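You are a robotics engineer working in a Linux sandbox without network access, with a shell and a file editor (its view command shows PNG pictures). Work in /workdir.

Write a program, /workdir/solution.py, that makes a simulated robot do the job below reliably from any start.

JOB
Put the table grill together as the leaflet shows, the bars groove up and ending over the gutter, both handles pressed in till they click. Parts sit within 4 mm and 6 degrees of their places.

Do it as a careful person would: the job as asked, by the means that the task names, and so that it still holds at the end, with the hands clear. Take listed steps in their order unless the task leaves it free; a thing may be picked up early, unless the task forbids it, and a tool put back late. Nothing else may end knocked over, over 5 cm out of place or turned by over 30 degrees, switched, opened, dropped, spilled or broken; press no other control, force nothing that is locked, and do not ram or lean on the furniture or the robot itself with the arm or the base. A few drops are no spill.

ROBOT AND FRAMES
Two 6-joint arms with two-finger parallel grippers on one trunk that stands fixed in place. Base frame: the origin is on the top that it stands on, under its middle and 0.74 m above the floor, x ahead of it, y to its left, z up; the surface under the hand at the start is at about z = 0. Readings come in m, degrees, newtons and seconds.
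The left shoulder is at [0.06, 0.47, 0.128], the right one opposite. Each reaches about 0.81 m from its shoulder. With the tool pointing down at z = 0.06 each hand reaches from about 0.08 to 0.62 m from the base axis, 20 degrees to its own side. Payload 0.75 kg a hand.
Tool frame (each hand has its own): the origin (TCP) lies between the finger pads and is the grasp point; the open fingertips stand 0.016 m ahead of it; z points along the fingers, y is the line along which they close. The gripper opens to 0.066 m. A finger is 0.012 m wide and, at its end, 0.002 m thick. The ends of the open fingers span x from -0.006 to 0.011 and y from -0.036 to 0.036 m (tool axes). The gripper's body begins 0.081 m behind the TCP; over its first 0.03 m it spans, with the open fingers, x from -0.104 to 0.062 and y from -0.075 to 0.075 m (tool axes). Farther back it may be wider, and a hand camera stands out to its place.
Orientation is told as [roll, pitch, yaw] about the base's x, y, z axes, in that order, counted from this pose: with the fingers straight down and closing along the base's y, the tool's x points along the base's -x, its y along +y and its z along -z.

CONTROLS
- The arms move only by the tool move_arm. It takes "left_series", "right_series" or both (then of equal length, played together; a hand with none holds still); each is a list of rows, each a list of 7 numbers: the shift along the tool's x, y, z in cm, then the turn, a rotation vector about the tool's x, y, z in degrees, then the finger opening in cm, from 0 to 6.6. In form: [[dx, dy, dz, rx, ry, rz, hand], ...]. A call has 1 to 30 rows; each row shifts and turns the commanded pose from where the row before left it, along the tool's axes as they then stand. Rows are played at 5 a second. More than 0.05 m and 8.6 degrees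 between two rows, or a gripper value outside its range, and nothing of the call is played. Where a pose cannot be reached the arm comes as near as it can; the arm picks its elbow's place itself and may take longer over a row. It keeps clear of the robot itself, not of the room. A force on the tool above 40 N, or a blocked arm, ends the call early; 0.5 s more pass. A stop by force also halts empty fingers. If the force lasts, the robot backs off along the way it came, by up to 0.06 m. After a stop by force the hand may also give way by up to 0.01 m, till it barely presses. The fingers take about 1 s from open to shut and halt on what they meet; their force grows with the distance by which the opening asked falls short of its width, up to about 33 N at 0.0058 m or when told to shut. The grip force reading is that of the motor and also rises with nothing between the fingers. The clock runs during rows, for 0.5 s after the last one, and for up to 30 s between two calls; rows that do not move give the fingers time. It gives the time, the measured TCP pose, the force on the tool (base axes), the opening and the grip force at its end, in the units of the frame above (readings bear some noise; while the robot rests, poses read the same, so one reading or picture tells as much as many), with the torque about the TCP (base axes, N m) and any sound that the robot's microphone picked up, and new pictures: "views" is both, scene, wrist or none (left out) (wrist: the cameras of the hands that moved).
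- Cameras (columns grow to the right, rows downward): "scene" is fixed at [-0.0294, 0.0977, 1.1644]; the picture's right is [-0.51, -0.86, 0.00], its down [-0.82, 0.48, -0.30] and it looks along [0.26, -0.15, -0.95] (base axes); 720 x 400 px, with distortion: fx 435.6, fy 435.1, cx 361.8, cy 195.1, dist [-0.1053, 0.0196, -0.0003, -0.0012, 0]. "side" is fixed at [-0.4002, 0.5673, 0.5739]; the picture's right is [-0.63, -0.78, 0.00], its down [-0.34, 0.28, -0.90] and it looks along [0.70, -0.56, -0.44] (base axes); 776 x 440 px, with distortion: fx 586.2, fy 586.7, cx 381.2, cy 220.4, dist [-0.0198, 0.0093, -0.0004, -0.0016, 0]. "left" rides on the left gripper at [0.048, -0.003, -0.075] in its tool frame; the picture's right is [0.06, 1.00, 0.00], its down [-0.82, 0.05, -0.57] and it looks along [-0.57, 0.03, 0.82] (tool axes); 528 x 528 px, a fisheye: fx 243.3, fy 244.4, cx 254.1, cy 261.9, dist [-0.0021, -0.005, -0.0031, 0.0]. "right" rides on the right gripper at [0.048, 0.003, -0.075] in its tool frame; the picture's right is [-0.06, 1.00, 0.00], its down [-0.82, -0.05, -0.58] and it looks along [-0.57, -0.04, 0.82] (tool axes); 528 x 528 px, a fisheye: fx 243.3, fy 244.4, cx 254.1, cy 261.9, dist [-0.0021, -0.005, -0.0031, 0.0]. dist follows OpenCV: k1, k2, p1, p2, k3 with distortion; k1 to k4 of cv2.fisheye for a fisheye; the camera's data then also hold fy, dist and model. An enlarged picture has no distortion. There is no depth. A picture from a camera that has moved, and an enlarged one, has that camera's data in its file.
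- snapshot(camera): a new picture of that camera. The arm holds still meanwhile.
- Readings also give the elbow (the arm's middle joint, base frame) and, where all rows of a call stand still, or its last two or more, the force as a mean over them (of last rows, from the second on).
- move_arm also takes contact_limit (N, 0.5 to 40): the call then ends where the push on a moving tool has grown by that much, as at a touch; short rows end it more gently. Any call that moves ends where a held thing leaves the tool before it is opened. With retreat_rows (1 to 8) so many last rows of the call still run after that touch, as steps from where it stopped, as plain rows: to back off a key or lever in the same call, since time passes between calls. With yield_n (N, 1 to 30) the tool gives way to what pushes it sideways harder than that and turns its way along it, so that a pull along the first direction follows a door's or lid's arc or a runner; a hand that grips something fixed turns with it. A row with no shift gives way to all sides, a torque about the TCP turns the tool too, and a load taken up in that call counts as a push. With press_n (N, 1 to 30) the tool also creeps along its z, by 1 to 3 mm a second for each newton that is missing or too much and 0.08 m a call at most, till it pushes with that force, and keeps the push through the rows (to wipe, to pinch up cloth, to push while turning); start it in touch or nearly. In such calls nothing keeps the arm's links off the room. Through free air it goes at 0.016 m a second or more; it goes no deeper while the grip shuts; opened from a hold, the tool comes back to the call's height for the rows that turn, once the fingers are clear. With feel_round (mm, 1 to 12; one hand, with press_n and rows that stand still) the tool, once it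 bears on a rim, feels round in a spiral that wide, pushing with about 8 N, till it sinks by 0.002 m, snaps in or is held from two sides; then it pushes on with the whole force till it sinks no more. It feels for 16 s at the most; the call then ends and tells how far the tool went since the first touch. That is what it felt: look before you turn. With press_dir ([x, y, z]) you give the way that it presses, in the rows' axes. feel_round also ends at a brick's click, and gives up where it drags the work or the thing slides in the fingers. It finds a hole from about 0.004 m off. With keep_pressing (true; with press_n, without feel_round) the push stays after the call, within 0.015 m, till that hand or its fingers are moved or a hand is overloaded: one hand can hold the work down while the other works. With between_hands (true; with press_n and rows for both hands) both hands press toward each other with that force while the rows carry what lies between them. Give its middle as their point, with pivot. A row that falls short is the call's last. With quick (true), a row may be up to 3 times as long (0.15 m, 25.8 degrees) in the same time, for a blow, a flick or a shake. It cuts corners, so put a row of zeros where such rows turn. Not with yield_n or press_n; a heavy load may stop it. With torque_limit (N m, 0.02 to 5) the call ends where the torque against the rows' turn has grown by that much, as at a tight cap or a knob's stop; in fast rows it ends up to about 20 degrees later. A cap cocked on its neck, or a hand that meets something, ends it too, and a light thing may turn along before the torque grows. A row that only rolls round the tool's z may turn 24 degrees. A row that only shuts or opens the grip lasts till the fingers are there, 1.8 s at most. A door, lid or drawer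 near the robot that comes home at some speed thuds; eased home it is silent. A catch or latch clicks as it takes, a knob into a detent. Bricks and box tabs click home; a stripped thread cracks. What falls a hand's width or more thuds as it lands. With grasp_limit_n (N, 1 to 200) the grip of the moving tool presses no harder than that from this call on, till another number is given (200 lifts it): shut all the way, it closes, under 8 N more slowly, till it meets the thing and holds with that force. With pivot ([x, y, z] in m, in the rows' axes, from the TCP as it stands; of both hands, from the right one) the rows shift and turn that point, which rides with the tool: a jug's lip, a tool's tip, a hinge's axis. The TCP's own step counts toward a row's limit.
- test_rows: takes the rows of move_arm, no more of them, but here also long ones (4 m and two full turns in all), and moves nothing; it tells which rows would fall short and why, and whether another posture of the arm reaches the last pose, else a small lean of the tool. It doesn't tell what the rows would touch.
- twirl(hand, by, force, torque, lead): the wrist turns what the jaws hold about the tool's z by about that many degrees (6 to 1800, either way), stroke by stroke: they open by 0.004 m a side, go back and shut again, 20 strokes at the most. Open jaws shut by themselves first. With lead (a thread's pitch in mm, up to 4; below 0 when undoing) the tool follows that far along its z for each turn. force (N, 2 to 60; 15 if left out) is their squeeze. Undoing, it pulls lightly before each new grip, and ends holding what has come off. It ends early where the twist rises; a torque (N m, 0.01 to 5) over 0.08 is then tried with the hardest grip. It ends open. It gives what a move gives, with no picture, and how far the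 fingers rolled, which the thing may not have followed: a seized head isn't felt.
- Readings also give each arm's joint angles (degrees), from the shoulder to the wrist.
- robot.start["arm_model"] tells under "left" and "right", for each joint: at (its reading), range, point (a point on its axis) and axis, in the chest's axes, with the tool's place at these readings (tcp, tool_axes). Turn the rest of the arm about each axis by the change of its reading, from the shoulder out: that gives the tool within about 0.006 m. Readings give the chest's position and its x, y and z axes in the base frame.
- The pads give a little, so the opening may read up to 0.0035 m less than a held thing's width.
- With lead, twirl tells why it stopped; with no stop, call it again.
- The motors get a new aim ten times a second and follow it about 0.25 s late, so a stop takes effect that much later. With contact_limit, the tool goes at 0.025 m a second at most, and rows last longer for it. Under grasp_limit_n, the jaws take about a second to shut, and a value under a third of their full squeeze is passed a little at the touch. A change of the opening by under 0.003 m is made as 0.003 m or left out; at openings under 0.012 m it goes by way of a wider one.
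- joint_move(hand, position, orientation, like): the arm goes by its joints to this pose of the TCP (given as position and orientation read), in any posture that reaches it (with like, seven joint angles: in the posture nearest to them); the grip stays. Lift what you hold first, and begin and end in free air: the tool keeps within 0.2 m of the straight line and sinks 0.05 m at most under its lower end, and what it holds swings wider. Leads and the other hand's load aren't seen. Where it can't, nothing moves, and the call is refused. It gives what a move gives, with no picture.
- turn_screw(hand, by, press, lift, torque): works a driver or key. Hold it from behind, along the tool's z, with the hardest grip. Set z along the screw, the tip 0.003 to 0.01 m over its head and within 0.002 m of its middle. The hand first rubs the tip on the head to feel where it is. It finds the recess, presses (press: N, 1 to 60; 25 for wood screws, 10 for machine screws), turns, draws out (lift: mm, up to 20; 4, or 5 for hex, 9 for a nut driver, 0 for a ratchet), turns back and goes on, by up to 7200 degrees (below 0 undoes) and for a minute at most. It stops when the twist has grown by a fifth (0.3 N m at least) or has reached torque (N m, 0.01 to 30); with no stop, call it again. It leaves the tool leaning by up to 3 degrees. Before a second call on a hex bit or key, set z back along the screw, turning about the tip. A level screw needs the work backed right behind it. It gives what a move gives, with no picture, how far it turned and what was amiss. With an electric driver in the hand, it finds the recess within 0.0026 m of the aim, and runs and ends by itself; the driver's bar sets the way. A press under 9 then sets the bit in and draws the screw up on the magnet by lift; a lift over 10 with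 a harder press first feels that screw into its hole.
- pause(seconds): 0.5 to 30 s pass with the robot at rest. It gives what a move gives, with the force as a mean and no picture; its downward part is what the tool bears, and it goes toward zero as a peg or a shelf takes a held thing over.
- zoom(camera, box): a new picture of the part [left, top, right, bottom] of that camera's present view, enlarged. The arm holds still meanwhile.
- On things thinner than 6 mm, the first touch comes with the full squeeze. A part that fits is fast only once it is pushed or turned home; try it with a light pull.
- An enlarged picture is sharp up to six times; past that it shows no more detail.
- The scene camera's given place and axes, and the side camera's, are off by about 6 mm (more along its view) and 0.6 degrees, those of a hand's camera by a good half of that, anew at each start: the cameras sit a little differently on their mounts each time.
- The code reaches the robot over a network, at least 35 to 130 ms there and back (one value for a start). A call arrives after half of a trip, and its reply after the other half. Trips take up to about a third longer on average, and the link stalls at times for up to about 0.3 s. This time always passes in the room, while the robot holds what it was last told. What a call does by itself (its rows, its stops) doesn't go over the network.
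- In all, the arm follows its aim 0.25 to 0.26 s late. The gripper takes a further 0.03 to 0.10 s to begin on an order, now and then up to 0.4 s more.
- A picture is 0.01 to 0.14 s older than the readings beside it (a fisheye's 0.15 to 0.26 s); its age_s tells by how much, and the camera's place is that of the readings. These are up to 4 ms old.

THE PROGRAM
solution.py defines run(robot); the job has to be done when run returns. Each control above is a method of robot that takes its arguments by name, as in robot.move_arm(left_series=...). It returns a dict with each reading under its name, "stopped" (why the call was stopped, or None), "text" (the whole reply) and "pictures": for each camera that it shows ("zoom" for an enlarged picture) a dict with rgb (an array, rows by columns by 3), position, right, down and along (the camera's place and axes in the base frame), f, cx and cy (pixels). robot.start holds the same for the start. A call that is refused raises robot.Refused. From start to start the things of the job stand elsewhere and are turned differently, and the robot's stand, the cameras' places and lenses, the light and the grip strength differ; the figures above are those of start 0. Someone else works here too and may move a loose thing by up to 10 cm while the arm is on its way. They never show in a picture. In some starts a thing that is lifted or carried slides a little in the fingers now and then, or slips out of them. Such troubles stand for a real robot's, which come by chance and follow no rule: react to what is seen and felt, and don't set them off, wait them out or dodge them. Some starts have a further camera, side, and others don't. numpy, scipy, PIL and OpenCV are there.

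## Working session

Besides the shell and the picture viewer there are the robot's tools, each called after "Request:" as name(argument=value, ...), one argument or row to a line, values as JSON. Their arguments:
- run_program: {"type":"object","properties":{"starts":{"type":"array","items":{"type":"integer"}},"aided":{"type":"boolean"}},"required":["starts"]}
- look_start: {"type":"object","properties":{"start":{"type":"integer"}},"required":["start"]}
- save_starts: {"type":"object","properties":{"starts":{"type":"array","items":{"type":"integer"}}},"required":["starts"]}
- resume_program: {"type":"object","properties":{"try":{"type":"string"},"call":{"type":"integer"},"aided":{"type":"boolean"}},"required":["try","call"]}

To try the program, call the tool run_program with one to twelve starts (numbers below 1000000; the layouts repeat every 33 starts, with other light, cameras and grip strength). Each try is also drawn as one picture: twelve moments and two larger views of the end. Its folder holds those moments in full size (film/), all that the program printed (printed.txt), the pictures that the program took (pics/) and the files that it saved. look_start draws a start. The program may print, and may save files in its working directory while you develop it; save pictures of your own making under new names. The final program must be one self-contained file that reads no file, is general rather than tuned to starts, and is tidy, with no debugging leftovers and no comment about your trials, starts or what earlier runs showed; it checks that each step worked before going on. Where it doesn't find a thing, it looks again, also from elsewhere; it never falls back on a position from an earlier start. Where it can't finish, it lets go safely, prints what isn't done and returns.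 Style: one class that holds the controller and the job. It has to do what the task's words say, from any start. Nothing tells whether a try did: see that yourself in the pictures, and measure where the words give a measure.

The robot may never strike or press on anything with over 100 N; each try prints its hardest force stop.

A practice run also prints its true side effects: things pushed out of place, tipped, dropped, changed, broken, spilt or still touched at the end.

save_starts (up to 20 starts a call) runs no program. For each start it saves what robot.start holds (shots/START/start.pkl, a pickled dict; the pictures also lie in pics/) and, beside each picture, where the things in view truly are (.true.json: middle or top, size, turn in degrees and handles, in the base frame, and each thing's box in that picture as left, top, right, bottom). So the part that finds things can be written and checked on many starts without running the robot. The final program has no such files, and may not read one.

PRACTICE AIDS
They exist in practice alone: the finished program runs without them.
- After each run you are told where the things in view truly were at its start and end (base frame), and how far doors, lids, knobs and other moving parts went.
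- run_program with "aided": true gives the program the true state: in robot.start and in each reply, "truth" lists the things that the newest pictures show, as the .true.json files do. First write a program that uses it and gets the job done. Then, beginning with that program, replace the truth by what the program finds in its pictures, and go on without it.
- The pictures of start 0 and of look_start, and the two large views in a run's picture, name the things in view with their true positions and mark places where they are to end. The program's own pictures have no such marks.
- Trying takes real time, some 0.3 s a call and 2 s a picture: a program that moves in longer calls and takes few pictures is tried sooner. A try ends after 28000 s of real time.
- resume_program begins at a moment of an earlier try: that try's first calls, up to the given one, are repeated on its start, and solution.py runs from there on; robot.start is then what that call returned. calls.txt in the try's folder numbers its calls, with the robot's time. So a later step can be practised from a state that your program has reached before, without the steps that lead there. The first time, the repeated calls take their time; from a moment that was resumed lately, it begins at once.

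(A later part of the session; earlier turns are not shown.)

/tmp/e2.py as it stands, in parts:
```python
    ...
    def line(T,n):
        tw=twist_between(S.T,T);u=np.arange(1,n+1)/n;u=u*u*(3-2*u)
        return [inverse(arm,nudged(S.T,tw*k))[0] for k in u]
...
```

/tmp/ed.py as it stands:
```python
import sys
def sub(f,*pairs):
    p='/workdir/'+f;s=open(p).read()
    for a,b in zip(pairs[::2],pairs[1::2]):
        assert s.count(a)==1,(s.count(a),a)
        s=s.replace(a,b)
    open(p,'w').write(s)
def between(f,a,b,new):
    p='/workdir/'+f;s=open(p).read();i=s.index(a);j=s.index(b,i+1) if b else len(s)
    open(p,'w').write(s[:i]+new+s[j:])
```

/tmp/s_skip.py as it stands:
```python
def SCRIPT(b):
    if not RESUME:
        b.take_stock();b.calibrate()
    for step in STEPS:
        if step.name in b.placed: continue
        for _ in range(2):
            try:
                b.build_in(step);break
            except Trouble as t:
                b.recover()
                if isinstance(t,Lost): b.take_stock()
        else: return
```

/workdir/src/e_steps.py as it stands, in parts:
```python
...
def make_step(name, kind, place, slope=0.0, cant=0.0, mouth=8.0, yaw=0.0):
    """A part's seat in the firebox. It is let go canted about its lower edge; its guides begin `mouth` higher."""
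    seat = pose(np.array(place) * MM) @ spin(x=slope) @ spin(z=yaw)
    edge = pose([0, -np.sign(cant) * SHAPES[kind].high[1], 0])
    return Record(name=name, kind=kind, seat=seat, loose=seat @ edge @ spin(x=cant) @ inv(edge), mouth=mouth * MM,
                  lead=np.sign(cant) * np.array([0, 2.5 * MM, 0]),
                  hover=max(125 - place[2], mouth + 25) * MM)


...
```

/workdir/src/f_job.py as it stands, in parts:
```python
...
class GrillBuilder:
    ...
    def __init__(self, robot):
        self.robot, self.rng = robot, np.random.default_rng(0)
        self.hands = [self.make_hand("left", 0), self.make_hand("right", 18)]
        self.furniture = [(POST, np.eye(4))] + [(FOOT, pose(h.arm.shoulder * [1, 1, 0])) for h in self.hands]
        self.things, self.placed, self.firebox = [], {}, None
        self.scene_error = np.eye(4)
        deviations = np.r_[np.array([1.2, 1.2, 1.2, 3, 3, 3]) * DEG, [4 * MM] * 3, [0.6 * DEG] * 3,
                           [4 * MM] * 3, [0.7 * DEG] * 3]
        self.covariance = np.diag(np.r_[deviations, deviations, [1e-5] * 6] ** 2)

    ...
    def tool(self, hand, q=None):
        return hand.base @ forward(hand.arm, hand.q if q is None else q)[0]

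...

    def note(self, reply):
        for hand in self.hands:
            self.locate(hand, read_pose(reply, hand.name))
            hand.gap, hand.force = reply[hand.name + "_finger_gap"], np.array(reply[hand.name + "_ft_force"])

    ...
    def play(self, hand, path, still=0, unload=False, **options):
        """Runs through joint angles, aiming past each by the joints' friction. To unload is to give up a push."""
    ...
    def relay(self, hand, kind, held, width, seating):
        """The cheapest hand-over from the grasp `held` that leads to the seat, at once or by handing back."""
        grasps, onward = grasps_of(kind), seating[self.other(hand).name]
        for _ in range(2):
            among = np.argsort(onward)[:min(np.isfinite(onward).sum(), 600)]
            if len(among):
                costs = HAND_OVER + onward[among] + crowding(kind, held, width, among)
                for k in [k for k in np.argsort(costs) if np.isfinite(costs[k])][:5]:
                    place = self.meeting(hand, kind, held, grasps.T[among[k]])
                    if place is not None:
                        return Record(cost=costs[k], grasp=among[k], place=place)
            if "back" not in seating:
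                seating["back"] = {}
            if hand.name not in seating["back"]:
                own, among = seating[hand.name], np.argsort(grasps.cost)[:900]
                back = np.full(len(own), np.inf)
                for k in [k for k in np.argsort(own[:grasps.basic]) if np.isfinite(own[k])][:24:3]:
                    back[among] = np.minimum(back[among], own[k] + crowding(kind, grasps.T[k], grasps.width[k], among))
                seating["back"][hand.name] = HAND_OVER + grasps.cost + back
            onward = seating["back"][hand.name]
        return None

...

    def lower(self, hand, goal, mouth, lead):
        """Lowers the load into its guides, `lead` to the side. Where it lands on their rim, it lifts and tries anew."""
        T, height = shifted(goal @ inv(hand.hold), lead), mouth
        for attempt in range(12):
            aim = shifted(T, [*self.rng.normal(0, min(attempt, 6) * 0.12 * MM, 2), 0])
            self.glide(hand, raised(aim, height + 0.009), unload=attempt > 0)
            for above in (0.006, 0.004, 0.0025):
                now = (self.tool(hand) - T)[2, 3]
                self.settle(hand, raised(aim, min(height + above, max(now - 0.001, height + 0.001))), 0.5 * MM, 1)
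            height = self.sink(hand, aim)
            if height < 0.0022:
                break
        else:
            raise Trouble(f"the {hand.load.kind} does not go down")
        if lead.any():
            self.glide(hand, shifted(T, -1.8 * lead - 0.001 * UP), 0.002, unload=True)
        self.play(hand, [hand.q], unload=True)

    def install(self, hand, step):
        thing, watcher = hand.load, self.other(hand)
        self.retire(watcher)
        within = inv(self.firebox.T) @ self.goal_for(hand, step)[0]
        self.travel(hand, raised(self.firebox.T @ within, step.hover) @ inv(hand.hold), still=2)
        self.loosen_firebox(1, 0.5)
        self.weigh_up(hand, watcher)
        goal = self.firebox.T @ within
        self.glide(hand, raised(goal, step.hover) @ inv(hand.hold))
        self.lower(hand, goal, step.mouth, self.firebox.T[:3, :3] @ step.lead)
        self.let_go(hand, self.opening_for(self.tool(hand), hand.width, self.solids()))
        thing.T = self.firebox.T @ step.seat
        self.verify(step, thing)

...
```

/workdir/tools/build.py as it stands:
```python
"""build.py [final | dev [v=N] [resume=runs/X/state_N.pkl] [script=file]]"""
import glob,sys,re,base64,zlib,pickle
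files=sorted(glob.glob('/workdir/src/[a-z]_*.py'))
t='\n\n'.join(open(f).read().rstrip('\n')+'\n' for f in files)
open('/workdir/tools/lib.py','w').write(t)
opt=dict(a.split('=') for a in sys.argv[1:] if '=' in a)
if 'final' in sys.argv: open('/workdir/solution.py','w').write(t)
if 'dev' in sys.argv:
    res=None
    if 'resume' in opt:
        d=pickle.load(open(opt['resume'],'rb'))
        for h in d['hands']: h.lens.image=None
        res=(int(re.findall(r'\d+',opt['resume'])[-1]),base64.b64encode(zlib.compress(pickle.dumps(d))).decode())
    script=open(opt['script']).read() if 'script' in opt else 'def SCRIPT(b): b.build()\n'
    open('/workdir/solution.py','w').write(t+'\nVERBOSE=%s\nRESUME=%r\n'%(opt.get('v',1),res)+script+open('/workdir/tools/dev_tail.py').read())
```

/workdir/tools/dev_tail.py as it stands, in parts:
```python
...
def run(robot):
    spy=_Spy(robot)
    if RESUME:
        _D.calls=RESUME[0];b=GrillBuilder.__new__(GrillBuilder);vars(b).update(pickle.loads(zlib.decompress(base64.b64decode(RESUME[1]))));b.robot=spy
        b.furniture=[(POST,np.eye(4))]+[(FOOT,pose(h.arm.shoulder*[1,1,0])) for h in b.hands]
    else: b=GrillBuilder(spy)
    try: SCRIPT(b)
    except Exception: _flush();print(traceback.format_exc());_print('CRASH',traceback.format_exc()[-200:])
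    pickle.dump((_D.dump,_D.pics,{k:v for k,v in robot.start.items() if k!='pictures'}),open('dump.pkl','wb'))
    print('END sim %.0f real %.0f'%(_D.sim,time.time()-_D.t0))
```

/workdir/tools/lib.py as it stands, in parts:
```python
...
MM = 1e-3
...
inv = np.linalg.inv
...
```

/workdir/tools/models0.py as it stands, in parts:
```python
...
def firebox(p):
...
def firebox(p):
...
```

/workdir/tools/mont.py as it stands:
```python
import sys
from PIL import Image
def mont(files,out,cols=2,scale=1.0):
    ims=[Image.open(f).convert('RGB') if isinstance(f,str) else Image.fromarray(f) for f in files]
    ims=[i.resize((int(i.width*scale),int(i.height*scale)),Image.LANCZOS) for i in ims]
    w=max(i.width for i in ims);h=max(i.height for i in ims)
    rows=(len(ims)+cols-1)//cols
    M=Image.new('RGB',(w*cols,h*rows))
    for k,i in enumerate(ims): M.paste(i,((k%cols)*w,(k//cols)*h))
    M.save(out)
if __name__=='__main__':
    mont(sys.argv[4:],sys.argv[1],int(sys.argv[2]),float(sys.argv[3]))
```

```bash
cd /workdir && cut -c1-120 runs/023_start0/dev.txt | grep -v "fit " | tr '\n' ';'; python3 tools/mont.py /tmp/m23.png 2 0.8 runs/023_start0/z*.png
```

```text
[370] close_on left bar gap 23.4;[371] closed gap 23.4 grip 33.2;[372] lifted gap 23.4 grip 32.8;[375] shaken gap 23.4 grip 32.5;[377] shaken gap 23.4 grip 33.6;[379] shaken gap 23.4 grip 33.3;[398] close_on left bar gap 23.4;[399] closed gap 23.4 grip 33.1;[400] lifted gap 23.4 grip 32.9;[402] shaken gap 23.4 grip 33.4;[404] shaken gap 23.4 grip 32.7;[406] shaken gap 23.4 grip 32.5;[427] close_on left bar gap 21.6;[428] closed gap 21.6 grip 33.5;[429] lifted gap 21.6 grip 33.7;[432] shaken gap 21.6 grip 33.3;[434] shaken gap 21.6 grip 33.1;[436] shaken gap 21.6 grip 33.7;[456] close_on left bar gap 23.8;[457] closed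 gap 23.7 grip 16.4;[458] lifted gap 23.7 grip 16.4;[460] shaken gap 23.7 grip 16.1;[462] shaken gap 23.7 grip 16.4;[464] shaken gap 23.7 grip 16.1;[481] close_on left bar gap 23.4;[482] closed gap 23.4 grip 32.5;[483] lifted gap 23.4 grip 32.9;[485] shaken gap 23.4 grip 32.7;[487] shaken gap 23.4 grip 32.5;[489] shaken gap 23.4 grip 33.1;[492] END sim 906 real 467;
```

View /tmp/m23.png

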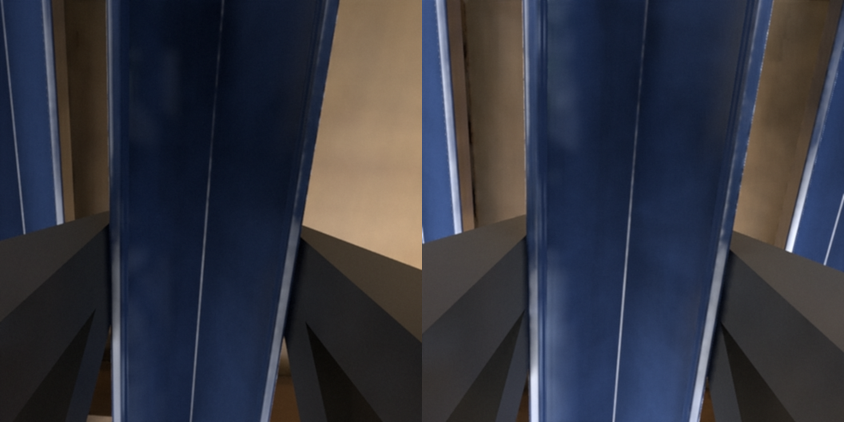

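```bash
cd /workdir
cat > /tmp/e1.py <<'EOF'
import sys; sys.path.insert(0,'/workdir/tools')
from ed import *
f='src/f_job.py'
sub(f,'''    def lower(self, hand, goal, mouth, lead):''','''    def lower(self, hand, goal, mouth, lead, short=0.0022):''','''            if height < 0.0022:
''','''            if height < short:
''','''        self.lower(hand, goal, step.mouth, self.firebox.T[:3, :3] @ step.lead)
''','''        clicks = self.clicks
        self.lower(hand, goal, step.mouth, self.firebox.T[:3, :3] @ step.lead, step.short)
        if step.kind == "handle":
            self.press_home(hand, goal @ inv(hand.hold), clicks)
''','''    def install(self''','''    def press_home(self, hand, T, clicks):
        for force in (10, 15, 20, 25, 30):
            self.play(hand, [], still=6, press_n=force, press_dir=(-self.tool(hand)[2, :3]).tolist())
            if self.clicks > clicks:
                break
        self.play(hand, [], still=4, press_n=1, press_dir=(-self.tool(hand)[2, :3]).tolist())

    def install(self''','''        self.scene_error = np.eye(4)
''','''        self.scene_error, self.clicks = np.eye(4), 0
''','''    def note(self, reply):
''','''    def note(self, reply):
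        self.clicks += any(line.startswith("heard") and "click" in line for line in reply["text"].splitlines())
''')
sub('src/e_steps.py','''                  hover=max(''','''                  short=(13 if kind == "handle" else 2.2) * MM, hover=max(''')
sub('tools/dev_tail.py',"b.robot=spy\n","b.robot=spy;b.clicks=0\n")
EOF
python3 /tmp/e1.py; sed -i 's/for _ in range(2):/for _ in range(3):/' /tmp/s_skip.py; python3 tools/build.py dev v=2 resume=runs/022_start0/state_0350.pkl script=/tmp/s_skip.py
```

```text
(no output)
```

Request:
resume_program(
  try="022_start0",
  call=350,
  aided=true,
)

```text
start 0: the program ran to its end; ended at 1626 s after 562 calls; force stops 0; side effects: none; picture: runs/024_start0/film.png
truly, at the start (base frame, m): grill firebox middle [0.232, -0.052, 0.051], turned 10.0 degrees; fire brick middle [0.289, -0.236, 0.01], turned -3.0 degrees; fire brick middle [0.167, -0.317, 0.01], turned 0.0 degrees; ember pan middle [0.338, -0.515, 0.01], turned -50.0 degrees; grease cup middle [0.438, -0.044, 0.017], turned 95.0 degrees; grease gutter middle [0.557, -0.311, 0.009], turned -108.0 degrees; notched rail middle [0.46, 0.25, 0.02], turned -90.0 degrees; notched rail middle [0.546, 0.283, 0.015], turned -74.0 degrees; grooved grill bar middle [0.438, 0.437, 0.009], turned -89.0 degrees; grooved grill bar middle [0.315, 0.307, 0.019], turned -90.0 degrees; grooved grill bar middle [0.315, 0.269, 0.019], turned -90.0 degrees; grooved grill bar middle [0.315, 0.231, 0.019], turned -90.0 degrees; grooved grill bar middle [0.315, 0.193, 0.019], turned -90.0 degrees; grooved grill bar middle [0.315, 0.155, 0.019], turned -90.0 degrees; wooden grill handle middle [0.522, 0.06, 0.007], turned 81.0 degrees; wooden grill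 handle middle [0.584, -0.125, 0.011], turned -119.0 degrees
truly, at the end (base frame, m): grill firebox middle [0.232, -0.052, 0.051], turned 10.0 degrees; fire brick middle [0.235, -0.064, 0.042], turned 10.0 degrees; fire brick middle [0.221, 0.007, 0.042], turned -170.0 degrees; ember pan middle [0.226, -0.031, 0.062], turned 10.0 degrees; grease gutter middle [0.246, -0.127, 0.075], turned -170.0 degrees; notched rail middle [0.236, -0.084, 0.093], turned 10.0 degrees; notched rail middle [0.218, 0.025, 0.098], turned -170.0 degrees; grooved grill bar middle [0.321, -0.019, 0.108], turned -170.0 degrees; grooved grill bar middle [0.285, -0.03, 0.108], turned 10.0 degrees; grooved grill bar middle [0.247, -0.037, 0.108], turned 10.0 degrees; grooved grill bar middle [0.21, -0.043, 0.108], turned 10.0 degrees; grooved grill bar middle [0.172, -0.05, 0.108], turned -170.0 degrees; grooved grill bar middle [0.135, -0.057, 0.108], turned -170.0 degrees; wooden grill handle middle [0.096, -0.052, 0.105], turned -171.0 degrees; wooden grill handle middle [0.393, -0.003, 0.007], turned -176.0 degrees
```

```bash
cd /workdir && cut -c1-130 runs/024_start0/dev.txt | grep -v "fit reach_for\|close_on\|want" | head -120
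```

```text
[350] pick bar 1
[356]    fit refit/bar n=2 sup 0.58/0.50/0.68 firm 0.57 cnt 284 d [ 1.1  1.2 -2.1] [ 4.7 -0.5  0.5] truth-fit [-1.5 -1.9  1. ]  ot
[356]  plan_pick bar bar 1 left cost 0.1 at [-1.4 -0.  24.3] z [ 0.2  0.  -1. ]
[365]    TEXT ['stopped in row 8 (left hand): the held thing left the tool; the commanded pose is now the measured one']
[365]  TROUBLE the bar has slipped out of the fingers ['pick', 'glide', 'follow', '_play2', 'play']
[365] recover 
[367] take_stock 
[380] pick bar 1
[388]    fit refit/bar n=2 sup 0.78/0.81/0.72 firm 0.65 cnt 268 d [-4.  -2.7  8.1] [-4.4  0.9  0.2] truth-fit [ 0.7 -1.2  1.6]  ot
[388]  plan_pick bar bar 1 left cost 1.2 at [-1.4 -0.  24.3] z [ 0.2  0.  -1. ]
[397] install left bar 1
[403]    fit weigh_up/bar n=2 sup 0.72/0.59/0.82 firm 0.62 cnt 228 d [-0.2 -1.2  1.4] [-0.4  0.8  0.1] truth-fit [ 0.  -1.5  0.2] 
[410]  sink left 0.5
[416]    fit verify/bar n=2 sup 0.77/0.76/0.78 firm 0.76 cnt 300 d [-0.2 -1.8  0.1] [0.  0.5 0. ] truth-fit [-0.1 -0.9 -0. ]  othe
[416]  verify bar 1 bar off seat [-0.5 -1.8  0.1] [0.1 0.5 0. ]
[416] build_in bar 1 saved t=796 real 156
[416] pick bar 2
[423]    fit refit/bar n=2 sup 0.74/0.73/0.74 firm 0.73 cnt 267 d [ 0.3 -1.3 -1.4] [-1.5 -0.1 -0.1] truth-fit [-1.  -1.7  0.9]  ot
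[423]  plan_pick bar bar 2 left cost 1.8 at [-20.    0.   23.5] z [ 0.  0. -1.]
[431] install left bar 2
[436]    fit weigh_up/bar n=2 sup 0.75/0.66/0.84 firm 0.67 cnt 244 d [-0.9  1.2 -1.5] [3.5 1.4 0. ] truth-fit [-0.4 -1.3 -0.4]  ot
[444]  sink left 0.7
[450]    fit verify/bar n=2 sup 0.81/0.79/0.82 firm 0.72 cnt 309 d [-0.1 -1.6 -0.2] [ 0.1  0.7 -0.1] truth-fit [-1.1 -1.6  0.2]  o
[450]  verify bar 2 bar off seat [-0.3 -1.6 -0.2] [ 0.2  0.7 -0.1]
[450] build_in bar 2 saved t=849 real 229
[450] pick bar 3
[457]    fit refit/bar n=2 sup 0.69/0.67/0.69 firm 0.68 cnt 249 d [-3.   0.6  3.3] [-0.1  2.1 -0.5] truth-fit [-1.  -0.5  3.3]  ot
[457]  plan_pick bar bar 3 left cost 1.7 at [-20.    0.   23.5] z [ 0.  0. -1.]
[467] install left bar 3
[468]    TEXT ['stopped in row 6 (left hand): the held thing left the tool; the commanded pose is now the measured one']
[468]  TROUBLE the bar has slipped out of the fingers ['install', 'travel', 'follow', '_play2', 'play']
[468] recover 
[470] take_stock 
[484] pick bar 3
[493]    fit refit/bar n=2 sup 0.76/0.79/0.72 firm 0.76 cnt 255 d [-2.5 -3.2  8.7] [-2.9  0.9  0.1] truth-fit [-1.  -1.1  0.9]  ot
[493]  plan_pick bar bar 3 left cost 1.1 at [20.   0.  23.5] z [ 0. -0. -1.]
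[503] install left bar 3
[509]    fit weigh_up/bar n=2 sup 0.72/0.60/0.84 firm 0.61 cnt 238 d [-3.1 -1.4  1. ] [ 0.7 -2.7 -0.6] truth-fit [-0.8 -1.5  0.1] 
[516]  sink left 0.8
[522]    fit verify/bar n=2 sup 0.78/0.74/0.81 firm 0.75 cnt 277 d [-0.1 -1.3  0. ] [ 0.1  0.3 -0.1] truth-fit [-0.6 -1.2 -0. ]  o
[522]  verify bar 3 bar off seat [-0.3 -1.3  0. ] [ 0.2  0.2 -0.1]
[522] build_in bar 3 saved t=978 real 394
[522] pick bar 4
[529]    fit refit/bar n=2 sup 0.87/0.83/0.93 firm 0.85 cnt 221 d [ 2.1  6.8 -0.9] [ 0.9  0.2 -0.2] truth-fit [-1.2 -1.3  1.2]  ot
[529]  plan_pick bar bar 4 left cost 7.7 at [-1.4  5.2 18.7] z [ 0.2 -0.7 -0.6]
[541] install left bar 4
[542]    TEXT ['stopped in row 9 (left hand): the held thing left the tool; the commanded pose is now the measured one']
[542]  TROUBLE the bar has slipped out of the fingers ['install', 'travel', 'follow', '_play2', 'play']
[542] recover 
[544] take_stock 
[558] pick bar 4
[566]    fit refit/bar n=2 sup 0.78/0.86/0.70 firm 0.77 cnt 267 d [-1.7 -2.   8.4] [-2.5  1.1  0.1] truth-fit [-1.  -3.   1.1]  ot
[566]  plan_pick bar bar 4 left cost 2.5 at [20.   0.  23.5] z [ 0. -0. -1.]
[578] install left bar 4
[584]    fit weigh_up/bar n=2 sup 0.73/0.64/0.82 firm 0.67 cnt 262 d [-2.6 -0.7 -0.9] [ 3.1 -0.2 -0.1] truth-fit [-0.5 -2.  -0.4] 
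[592]  sink left 0.5
[598]    fit verify/bar n=2 sup 0.86/0.79/0.93 firm 0.81 cnt 274 d [ 0.2 -0.9  0.2] [0.1 0.3 0. ] truth-fit [-1.3 -2.2 -0.2]  othe
[598]  verify bar 4 bar off seat [ 0.1 -0.9  0.2] [0.2 0.2 0. ]
[598] build_in bar 4 saved t=1113 real 562
[598] pick bar 5
[605]    fit refit/bar n=1 sup 0.84/0.83 firm 0.81 cnt 104 d [-2.7  3.9  9.1] [ 5.9 -1.4 -1.2] truth-fit [-1.9 -8.   2.5]  others 
[605]  plan_pick bar bar 5 left cost 1.7 at [ 1.4  0.  24.3] z [-0.2 -0.  -1. ]
[614] install left bar 5
[620]    fit weigh_up/bar n=2 sup 0.72/0.64/0.82 firm 0.69 cnt 219 d [-2.  -2.6  2.1] [-0.9 -1.7  0. ] truth-fit [-1.1 -1.8  0.7] 
[627]  sink left 0.4
[633]    fit verify/bar n=2 sup 0.81/0.73/0.87 firm 0.72 cnt 281 d [ 0.2 -0.5  0.2] [ 0.3  0.2 -0.2] truth-fit [-0.6 -1.9 -0.2]  o
[633]  verify bar 5 bar off seat [ 0.1 -0.6  0.2] [ 0.3  0.2 -0.2]
[633] build_in bar 5 saved t=1172 real 645
[633] pick bar 6
[639]    fit refit/bar n=1 sup 0.16/0.17 firm 0.12 cnt 62 d [2.8 2.7 3.3] [ 1.5  1.1 -1.4] truth-fit [ 15.6 -70.3  -3.5]  others [
[639]  TROUBLE the bar has gone ['inspect']
[639] recover 
[639] take_stock 
[653] pick bar 6
[660]    fit refit/bar n=2 sup 0.82/0.92/0.70 firm 0.78 cnt 215 d [-1.4 -1.3  3.5] [-0.4 -0.1  0.1] truth-fit [-1.5 -1.9  1.6]  ot
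[660]  plan_pick bar bar 6 left cost 12.0 at [-42.7   5.4  18.9] z [ 0.3 -0.7 -0.6]
[672] install left bar 6
[678]    fit weigh_up/bar n=2 sup 0.83/0.83/0.82 firm 0.69 cnt 228 d [-1.1 -1.1 -0.1] [ 1.7  1.1 -1.6] truth-fit [-0.9 -2.1  0.1] 
[685]  sink left 2.9
[692]  sink left 1.6
[699]    fit verify/bar n=2 sup 0.83/0.81/0.84 firm 0.81 cnt 223 d [ 0.3 -2.2 -0.4] [0.1 0.2 0. ] truth-fit [-1.5 -1.7  0.4]  othe
[699]  verify bar 6 bar off seat [-0.  -2.2 -0.4] [0.1 0.2 0. ]
[699] build_in bar 6 saved t=1285 real 806
[699] pick handle 1
[705]    fit refit/handle n=2 sup 0.57/0.57/0.56 firm 0.55 cnt 123 d [ 3.  -2.1 -1.9] [-2.1  0.1  0.7] truth-fit [-1.5 -1.2 -3.7] 
[705]  plan_pick handle handle 1 right cost 11.8 at [-2.7 10.7 -2.9] z [ 0.3 -0.9  0.2]
[710]  TROUBLE the hand is held back ['settle']
[710] recover 
[711] pick handle 1
[718]    fit refit/handle n=2 sup 0.62/0.62/0.60 firm 0.54 cnt 159 d [ 0.7 -1.7 -1.2] [-13.5   1.2   0.2] truth-fit [-2.2 -0.5  3.
[718]  plan_pick handle handle 1 left cost 11.1 at [-14.7  11.1   0. ] z [ 0.3 -0.9 -0. ]
[730] hand_over left 
[736]    fit weigh_up/handle n=2 sup 0.78/0.75/0.78 firm 0.72 cnt 118 d [-1.6 -0.6  3.6] [ 9.3 -0.1  0.1] truth-fit [-1.6 -1.6 -0.
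[748] install right handle 1
[751]  TROUBLE no place to see the handle from ['weigh_up', 'go_and_look']
[751] recover 
[752] install right handle 1
[757]    fit weigh_up/handle n=2 sup 0.78/0.74/0.80 firm 0.73 cnt 159 d [ 1.6 -0.9  0.4] [0.2 0.3 0.2] truth-fit [-0.9 -1.8  0.3] 
[766]  sink right 1.0
[767]  press_home right
[778]    fit verify/handle n=2 sup 0.74/0.68/0.77 firm 0.70 cnt 119 d [ 0.5 -0.   1.2] [-0.1  0.5 -0.7] truth-fit [-0.9 -1.7  0.1]
[778]  verify handle 1 handle off seat [ 0.5 -0.1  1.2] [ 0.   0.6 -0.7]
[778] build_in handle 1 saved t=1423 real 1017
[778] pick handle 2
[786]    fit refit/handle n=2 sup 0.74/0.74/0.72 firm 0.64 cnt 123 d [-0.6  1.   1.4] [-10.9   7.3   0.9] truth-fit [-0.8 -3.  -0.
[786]  plan_pick handle handle 2 right cost 9.6 at [-14.7  11.1  -0. ] z [ 0.3 -0.9  0. ]
[794] hand_over right 
[800]    fit weigh_up/handle n=2 sup 0.71/0.70/0.70 firm 0.67 cnt 143 d [-0.8  1.  -0.2] [-0.4  0.3 -0.3] truth-fit [-1.6 -1.4  0.
[806]  TROUBLE the hand is held back ['settle']
[806] recover 
[807] hand_over right 
[814]    fit weigh_up/handle n=2 sup 0.75/0.75/0.74 firm 0.73 cnt 127 d [0.1 0.1 0.2] [0.3 0.1 0.1] truth-fit [-1.7 -1.9  0.4]  ot
[826] install left handle 2
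[832]    fit weigh_up/handle n=2 sup 0.72/0.66/0.75 firm 0.68 cnt 137 d [-1.5 -0.5  1.6] [-0.1  0.6 -0.2] truth-fit [-1.2 -1.5  0.
[838]  sink left 20.8
[843]  sink left 20.3
[848]  sink left 20.2
[854]  sink left 19.9
[859]  sink left 19.7
[865]  sink left 19.5
```

```bash
cd /workdir && cut -c1-170 runs/024_start0/dev.txt | awk -F'[][]' '($2>=760 && $2<=775) || $2>=835' | grep -v "fit reach_for\|close_on" | head -70; ls runs/024_start0/*.pkl | tr '\n' ' '
```

```text
[763]     want [-0.  -0.  14.5] at [-0.6 -0.2 14. ] [-0.   0.3 -0. ] F [-1.   1.1 -0.1]
[764]     want [-0. -0.  7.] at [-0.3  0.1  7.3] [-0.1  0.2  0.1] F [-2.  -0.8  0.5]
[765]     want [-0.  -0.   0.3] at [-0.6 -0.1  1.5] [0.1 0.1 0.1] F [ 0.7 -0.   6.6]
[766]     want [ 0.  0. -2.] at [-0.9  0.4  1. ] [ 0.3  0.2 -0. ] F [-1.1 -1.7  7.4]
[766]  sink right 1.0
[767]  press_home right
[768]     spp want [0. 0. 0.] at [-1.   0.7  0.5] [ 0.4  0.4 -0. ] F [-0.1 -2.7 11.9]
[769]     spp want [0. 0. 0.] at [-0.9  0.9  0.5] [ 0.7  0.6 -0.1] F [-0.5 -3.2 15.3]
[770]     spp want [0. 0. 0.] at [-0.9  0.8  0.5] [ 1.1  0.6 -0.4] F [-0.7 -5.1 20.9]
[771]     spp want [0. 0. 0.] at [-0.8  1.1  0.3] [ 1.6  0.8 -0.4] F [-0.4 -5.7 26. ]
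[772]     spp want [0. 0. 0.] at [-2.1  2.4 -1.8] [ 2.3  0.9 -0.5] F [-1.9 -6.2 30.6]
[773]     spp want [0. 0. 0.] at [-2.   1.9 -2.1] [ 0.8  0.5 -0.1] F [-2.2  0.9  2. ]
[838]     want [-0.  -0.  14.3] at [-1.  -1.7 20.8] [-1.  -0.2 -0.1] F [ 1.1 -0.9  9. ]
[838]  sink left 20.8
[843]     want [-0.1 -0.1 18.2] at [ 1.  -0.9 20.3] [-0.6  0.3  0.3] F [ 0.2 -1.1  7.4]
[843]  sink left 20.3
[848]     want [ 0.   0.3 16.4] at [-0.5 -1.6 20.2] [-0.5 -0.1 -0.3] F [ 0.  -0.5  8.5]
[848]  sink left 20.2
[852]     want [-0.7  0.3 16.4] at [-0.6  0.1 20.5] [-0.6 -0.2 -0.2] F [ 2.8 -4.   1.5]
[853]     want [-0.7  0.3 13.5] at [ 0.5  0.4 20.3] [-0.6 -0.5  0.1] F [-0.6  1.   3.8]
[854]     want [-0.7  0.3 13.3] at [ 0.3 -1.2 19.9] [-1.  -0.2  0.3] F [-1.   2.7  9.7]
[854]  sink left 19.9
[859]     want [ 0.2 -0.1 13.1] at [ 0.5 -2.1 19.7] [-1.1 -0.3 -0.3] F [ 0.3 -1.4  7.8]
[859]  sink left 19.7
[864]     want [-0.6 -0.9 13.1] at [-1.4 -1.7 19.6] [-0.8 -0.2 -0.2] F [ 1.6 -2.9  3.9]
[865]     want [-0.6 -0.9 12.6] at [-1.1 -2.1 19.5] [-1.1 -0.4 -0. ] F [-1.5 -0.7  7.5]
[865]  sink left 19.5
[870]     want [-0.   0.6 15.2] at [ 2.9  0.3 17.9] [-0.3 -0.5  0.3] F [ 3.7 -3.4  1.8]
[871]     want [-0.   0.6 10.9] at [ 2.   0.4 11.6] [-0.4 -0.3 -0.1] F [2.8 0.2 1.5]
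[872]     want [-0.   0.6  4.6] at [2.3 0.6 5.9] [-0.3 -0.2  0.3] F [1.9 0.1 1.5]
[873]     want [-0.   0.6 -1.1] at [ 2.  -0.1  1.1] [-0.3 -0.  -0. ] F [3.4 0.7 2.2]
[874]     want [-0.   0.6 -2. ] at [ 1.9  0.2 -0.5] [-0.6 -0.2  0.1] F [ 3.  -0.4  8.9]
[874]  sink left -0.5
[875]  press_home left
[876]     spp want [0. 0. 0.] at [ 1.5 -1.3 -0.5] [-1.2 -0.2  0. ] F [ 1.7  1.1 11.5]
[877]     spp want [0. 0. 0.] at [ 1.5 -2.1 -0.7] [-2.  -0.5  0.1] F [ 0.1  4.  14.2]
[878]     spp want [0. 0. 0.] at [ 0.2 -4.1 -1.9] [-2.9 -0.8  0. ] F [-0.3  6.  19.7]
[879]     spp want [0. 0. 0.] at [ -6.8  -4.4 -29.7] [-1.4  0.  -0.7] F [ 2.6  1.5 13.7]
[880]     spp want [0. 0. 0.] at [ -6.8  -5.2 -29.7] [-3.  -0.1 -0.7] F [-0.8 13.4 30.4]
[881]     spp want [0. 0. 0.] at [ -7.   -4.1 -30.1] [-1.3  0.  -0.9] F [ 0.2 -1.9  3.3]
[886]    fit verify/handle n=2 sup 0.34/0.32/0.39 firm 0.24 cnt 103 d [-1.  -1.6 -0.6] [-3.4  0.4  0.4] truth-fit [ 33.1   5.6 -96.2]  others 
[886]  TROUBLE the handle does not sit right ['verify']
[886] recover 
[887] pick handle 2
[898]    fit refit/handle n=1 sup 0.55/0.54 firm 0.38 cnt 41 d [-1.7  0.1  3.5] [ 3.  -5.1  5.5] truth-fit [ 32.3   4.1 -99.7]  others [0.55, 0.46, 0.32]
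[898]  TROUBLE the handle has gone ['inspect']
[898] recover 
[898] take_stock 
[912] END sim 1625 real 1374
runs/024_start0/dump.pkl runs/024_start0/state_0416.pkl runs/024_start0/state_0450.pkl runs/024_start0/state_0522.pkl runs/024_start0/state_0598.pkl runs/024_start0/state_0633.pkl runs/024_start0/state_0699.pkl runs/024_start0/state_0778.pkl 
```

View /workdir/runs/024_start0/film.png

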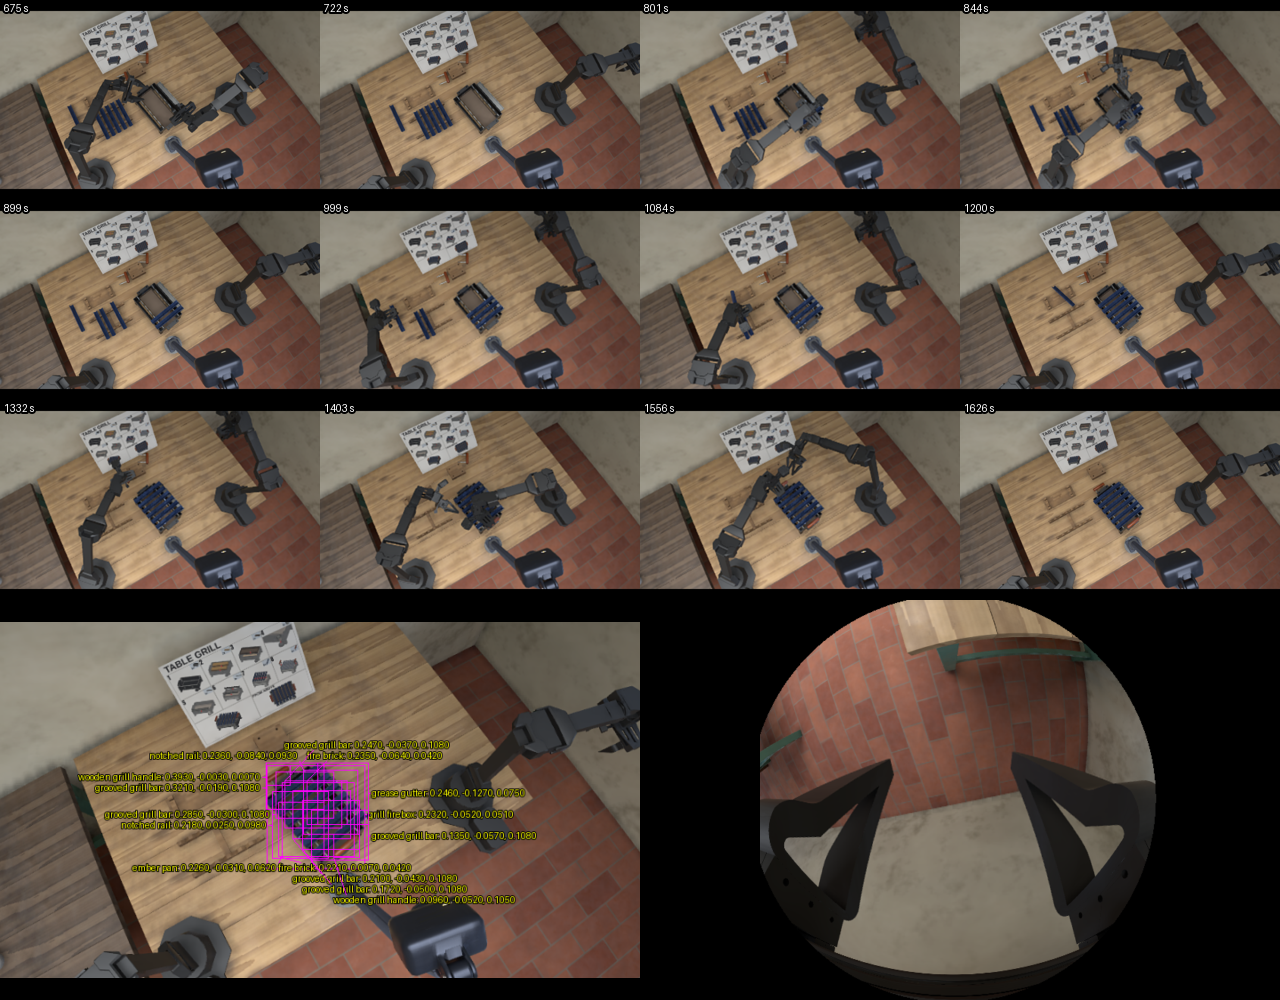

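```bash
cd /workdir && wc -l src/*.py tools/*.py
```

```text
   327 src/a_geom.py
    81 src/b_parts.py
   154 src/c_arm.py
   249 src/d_find.py
    96 src/e_steps.py
   697 src/f_job.py
    15 tools/build.py
    54 tools/collect.py
    38 tools/dev.py
   120 tools/dev_tail.py
    10 tools/ed.py
    40 tools/fitdims.py
    20 tools/layouts.py
  1614 tools/lib.py
    52 tools/mock.py
   110 tools/models0.py
    12 tools/mont.py
    33 tools/t_survey.py
     3 tools/truth.py
  3725 total
```

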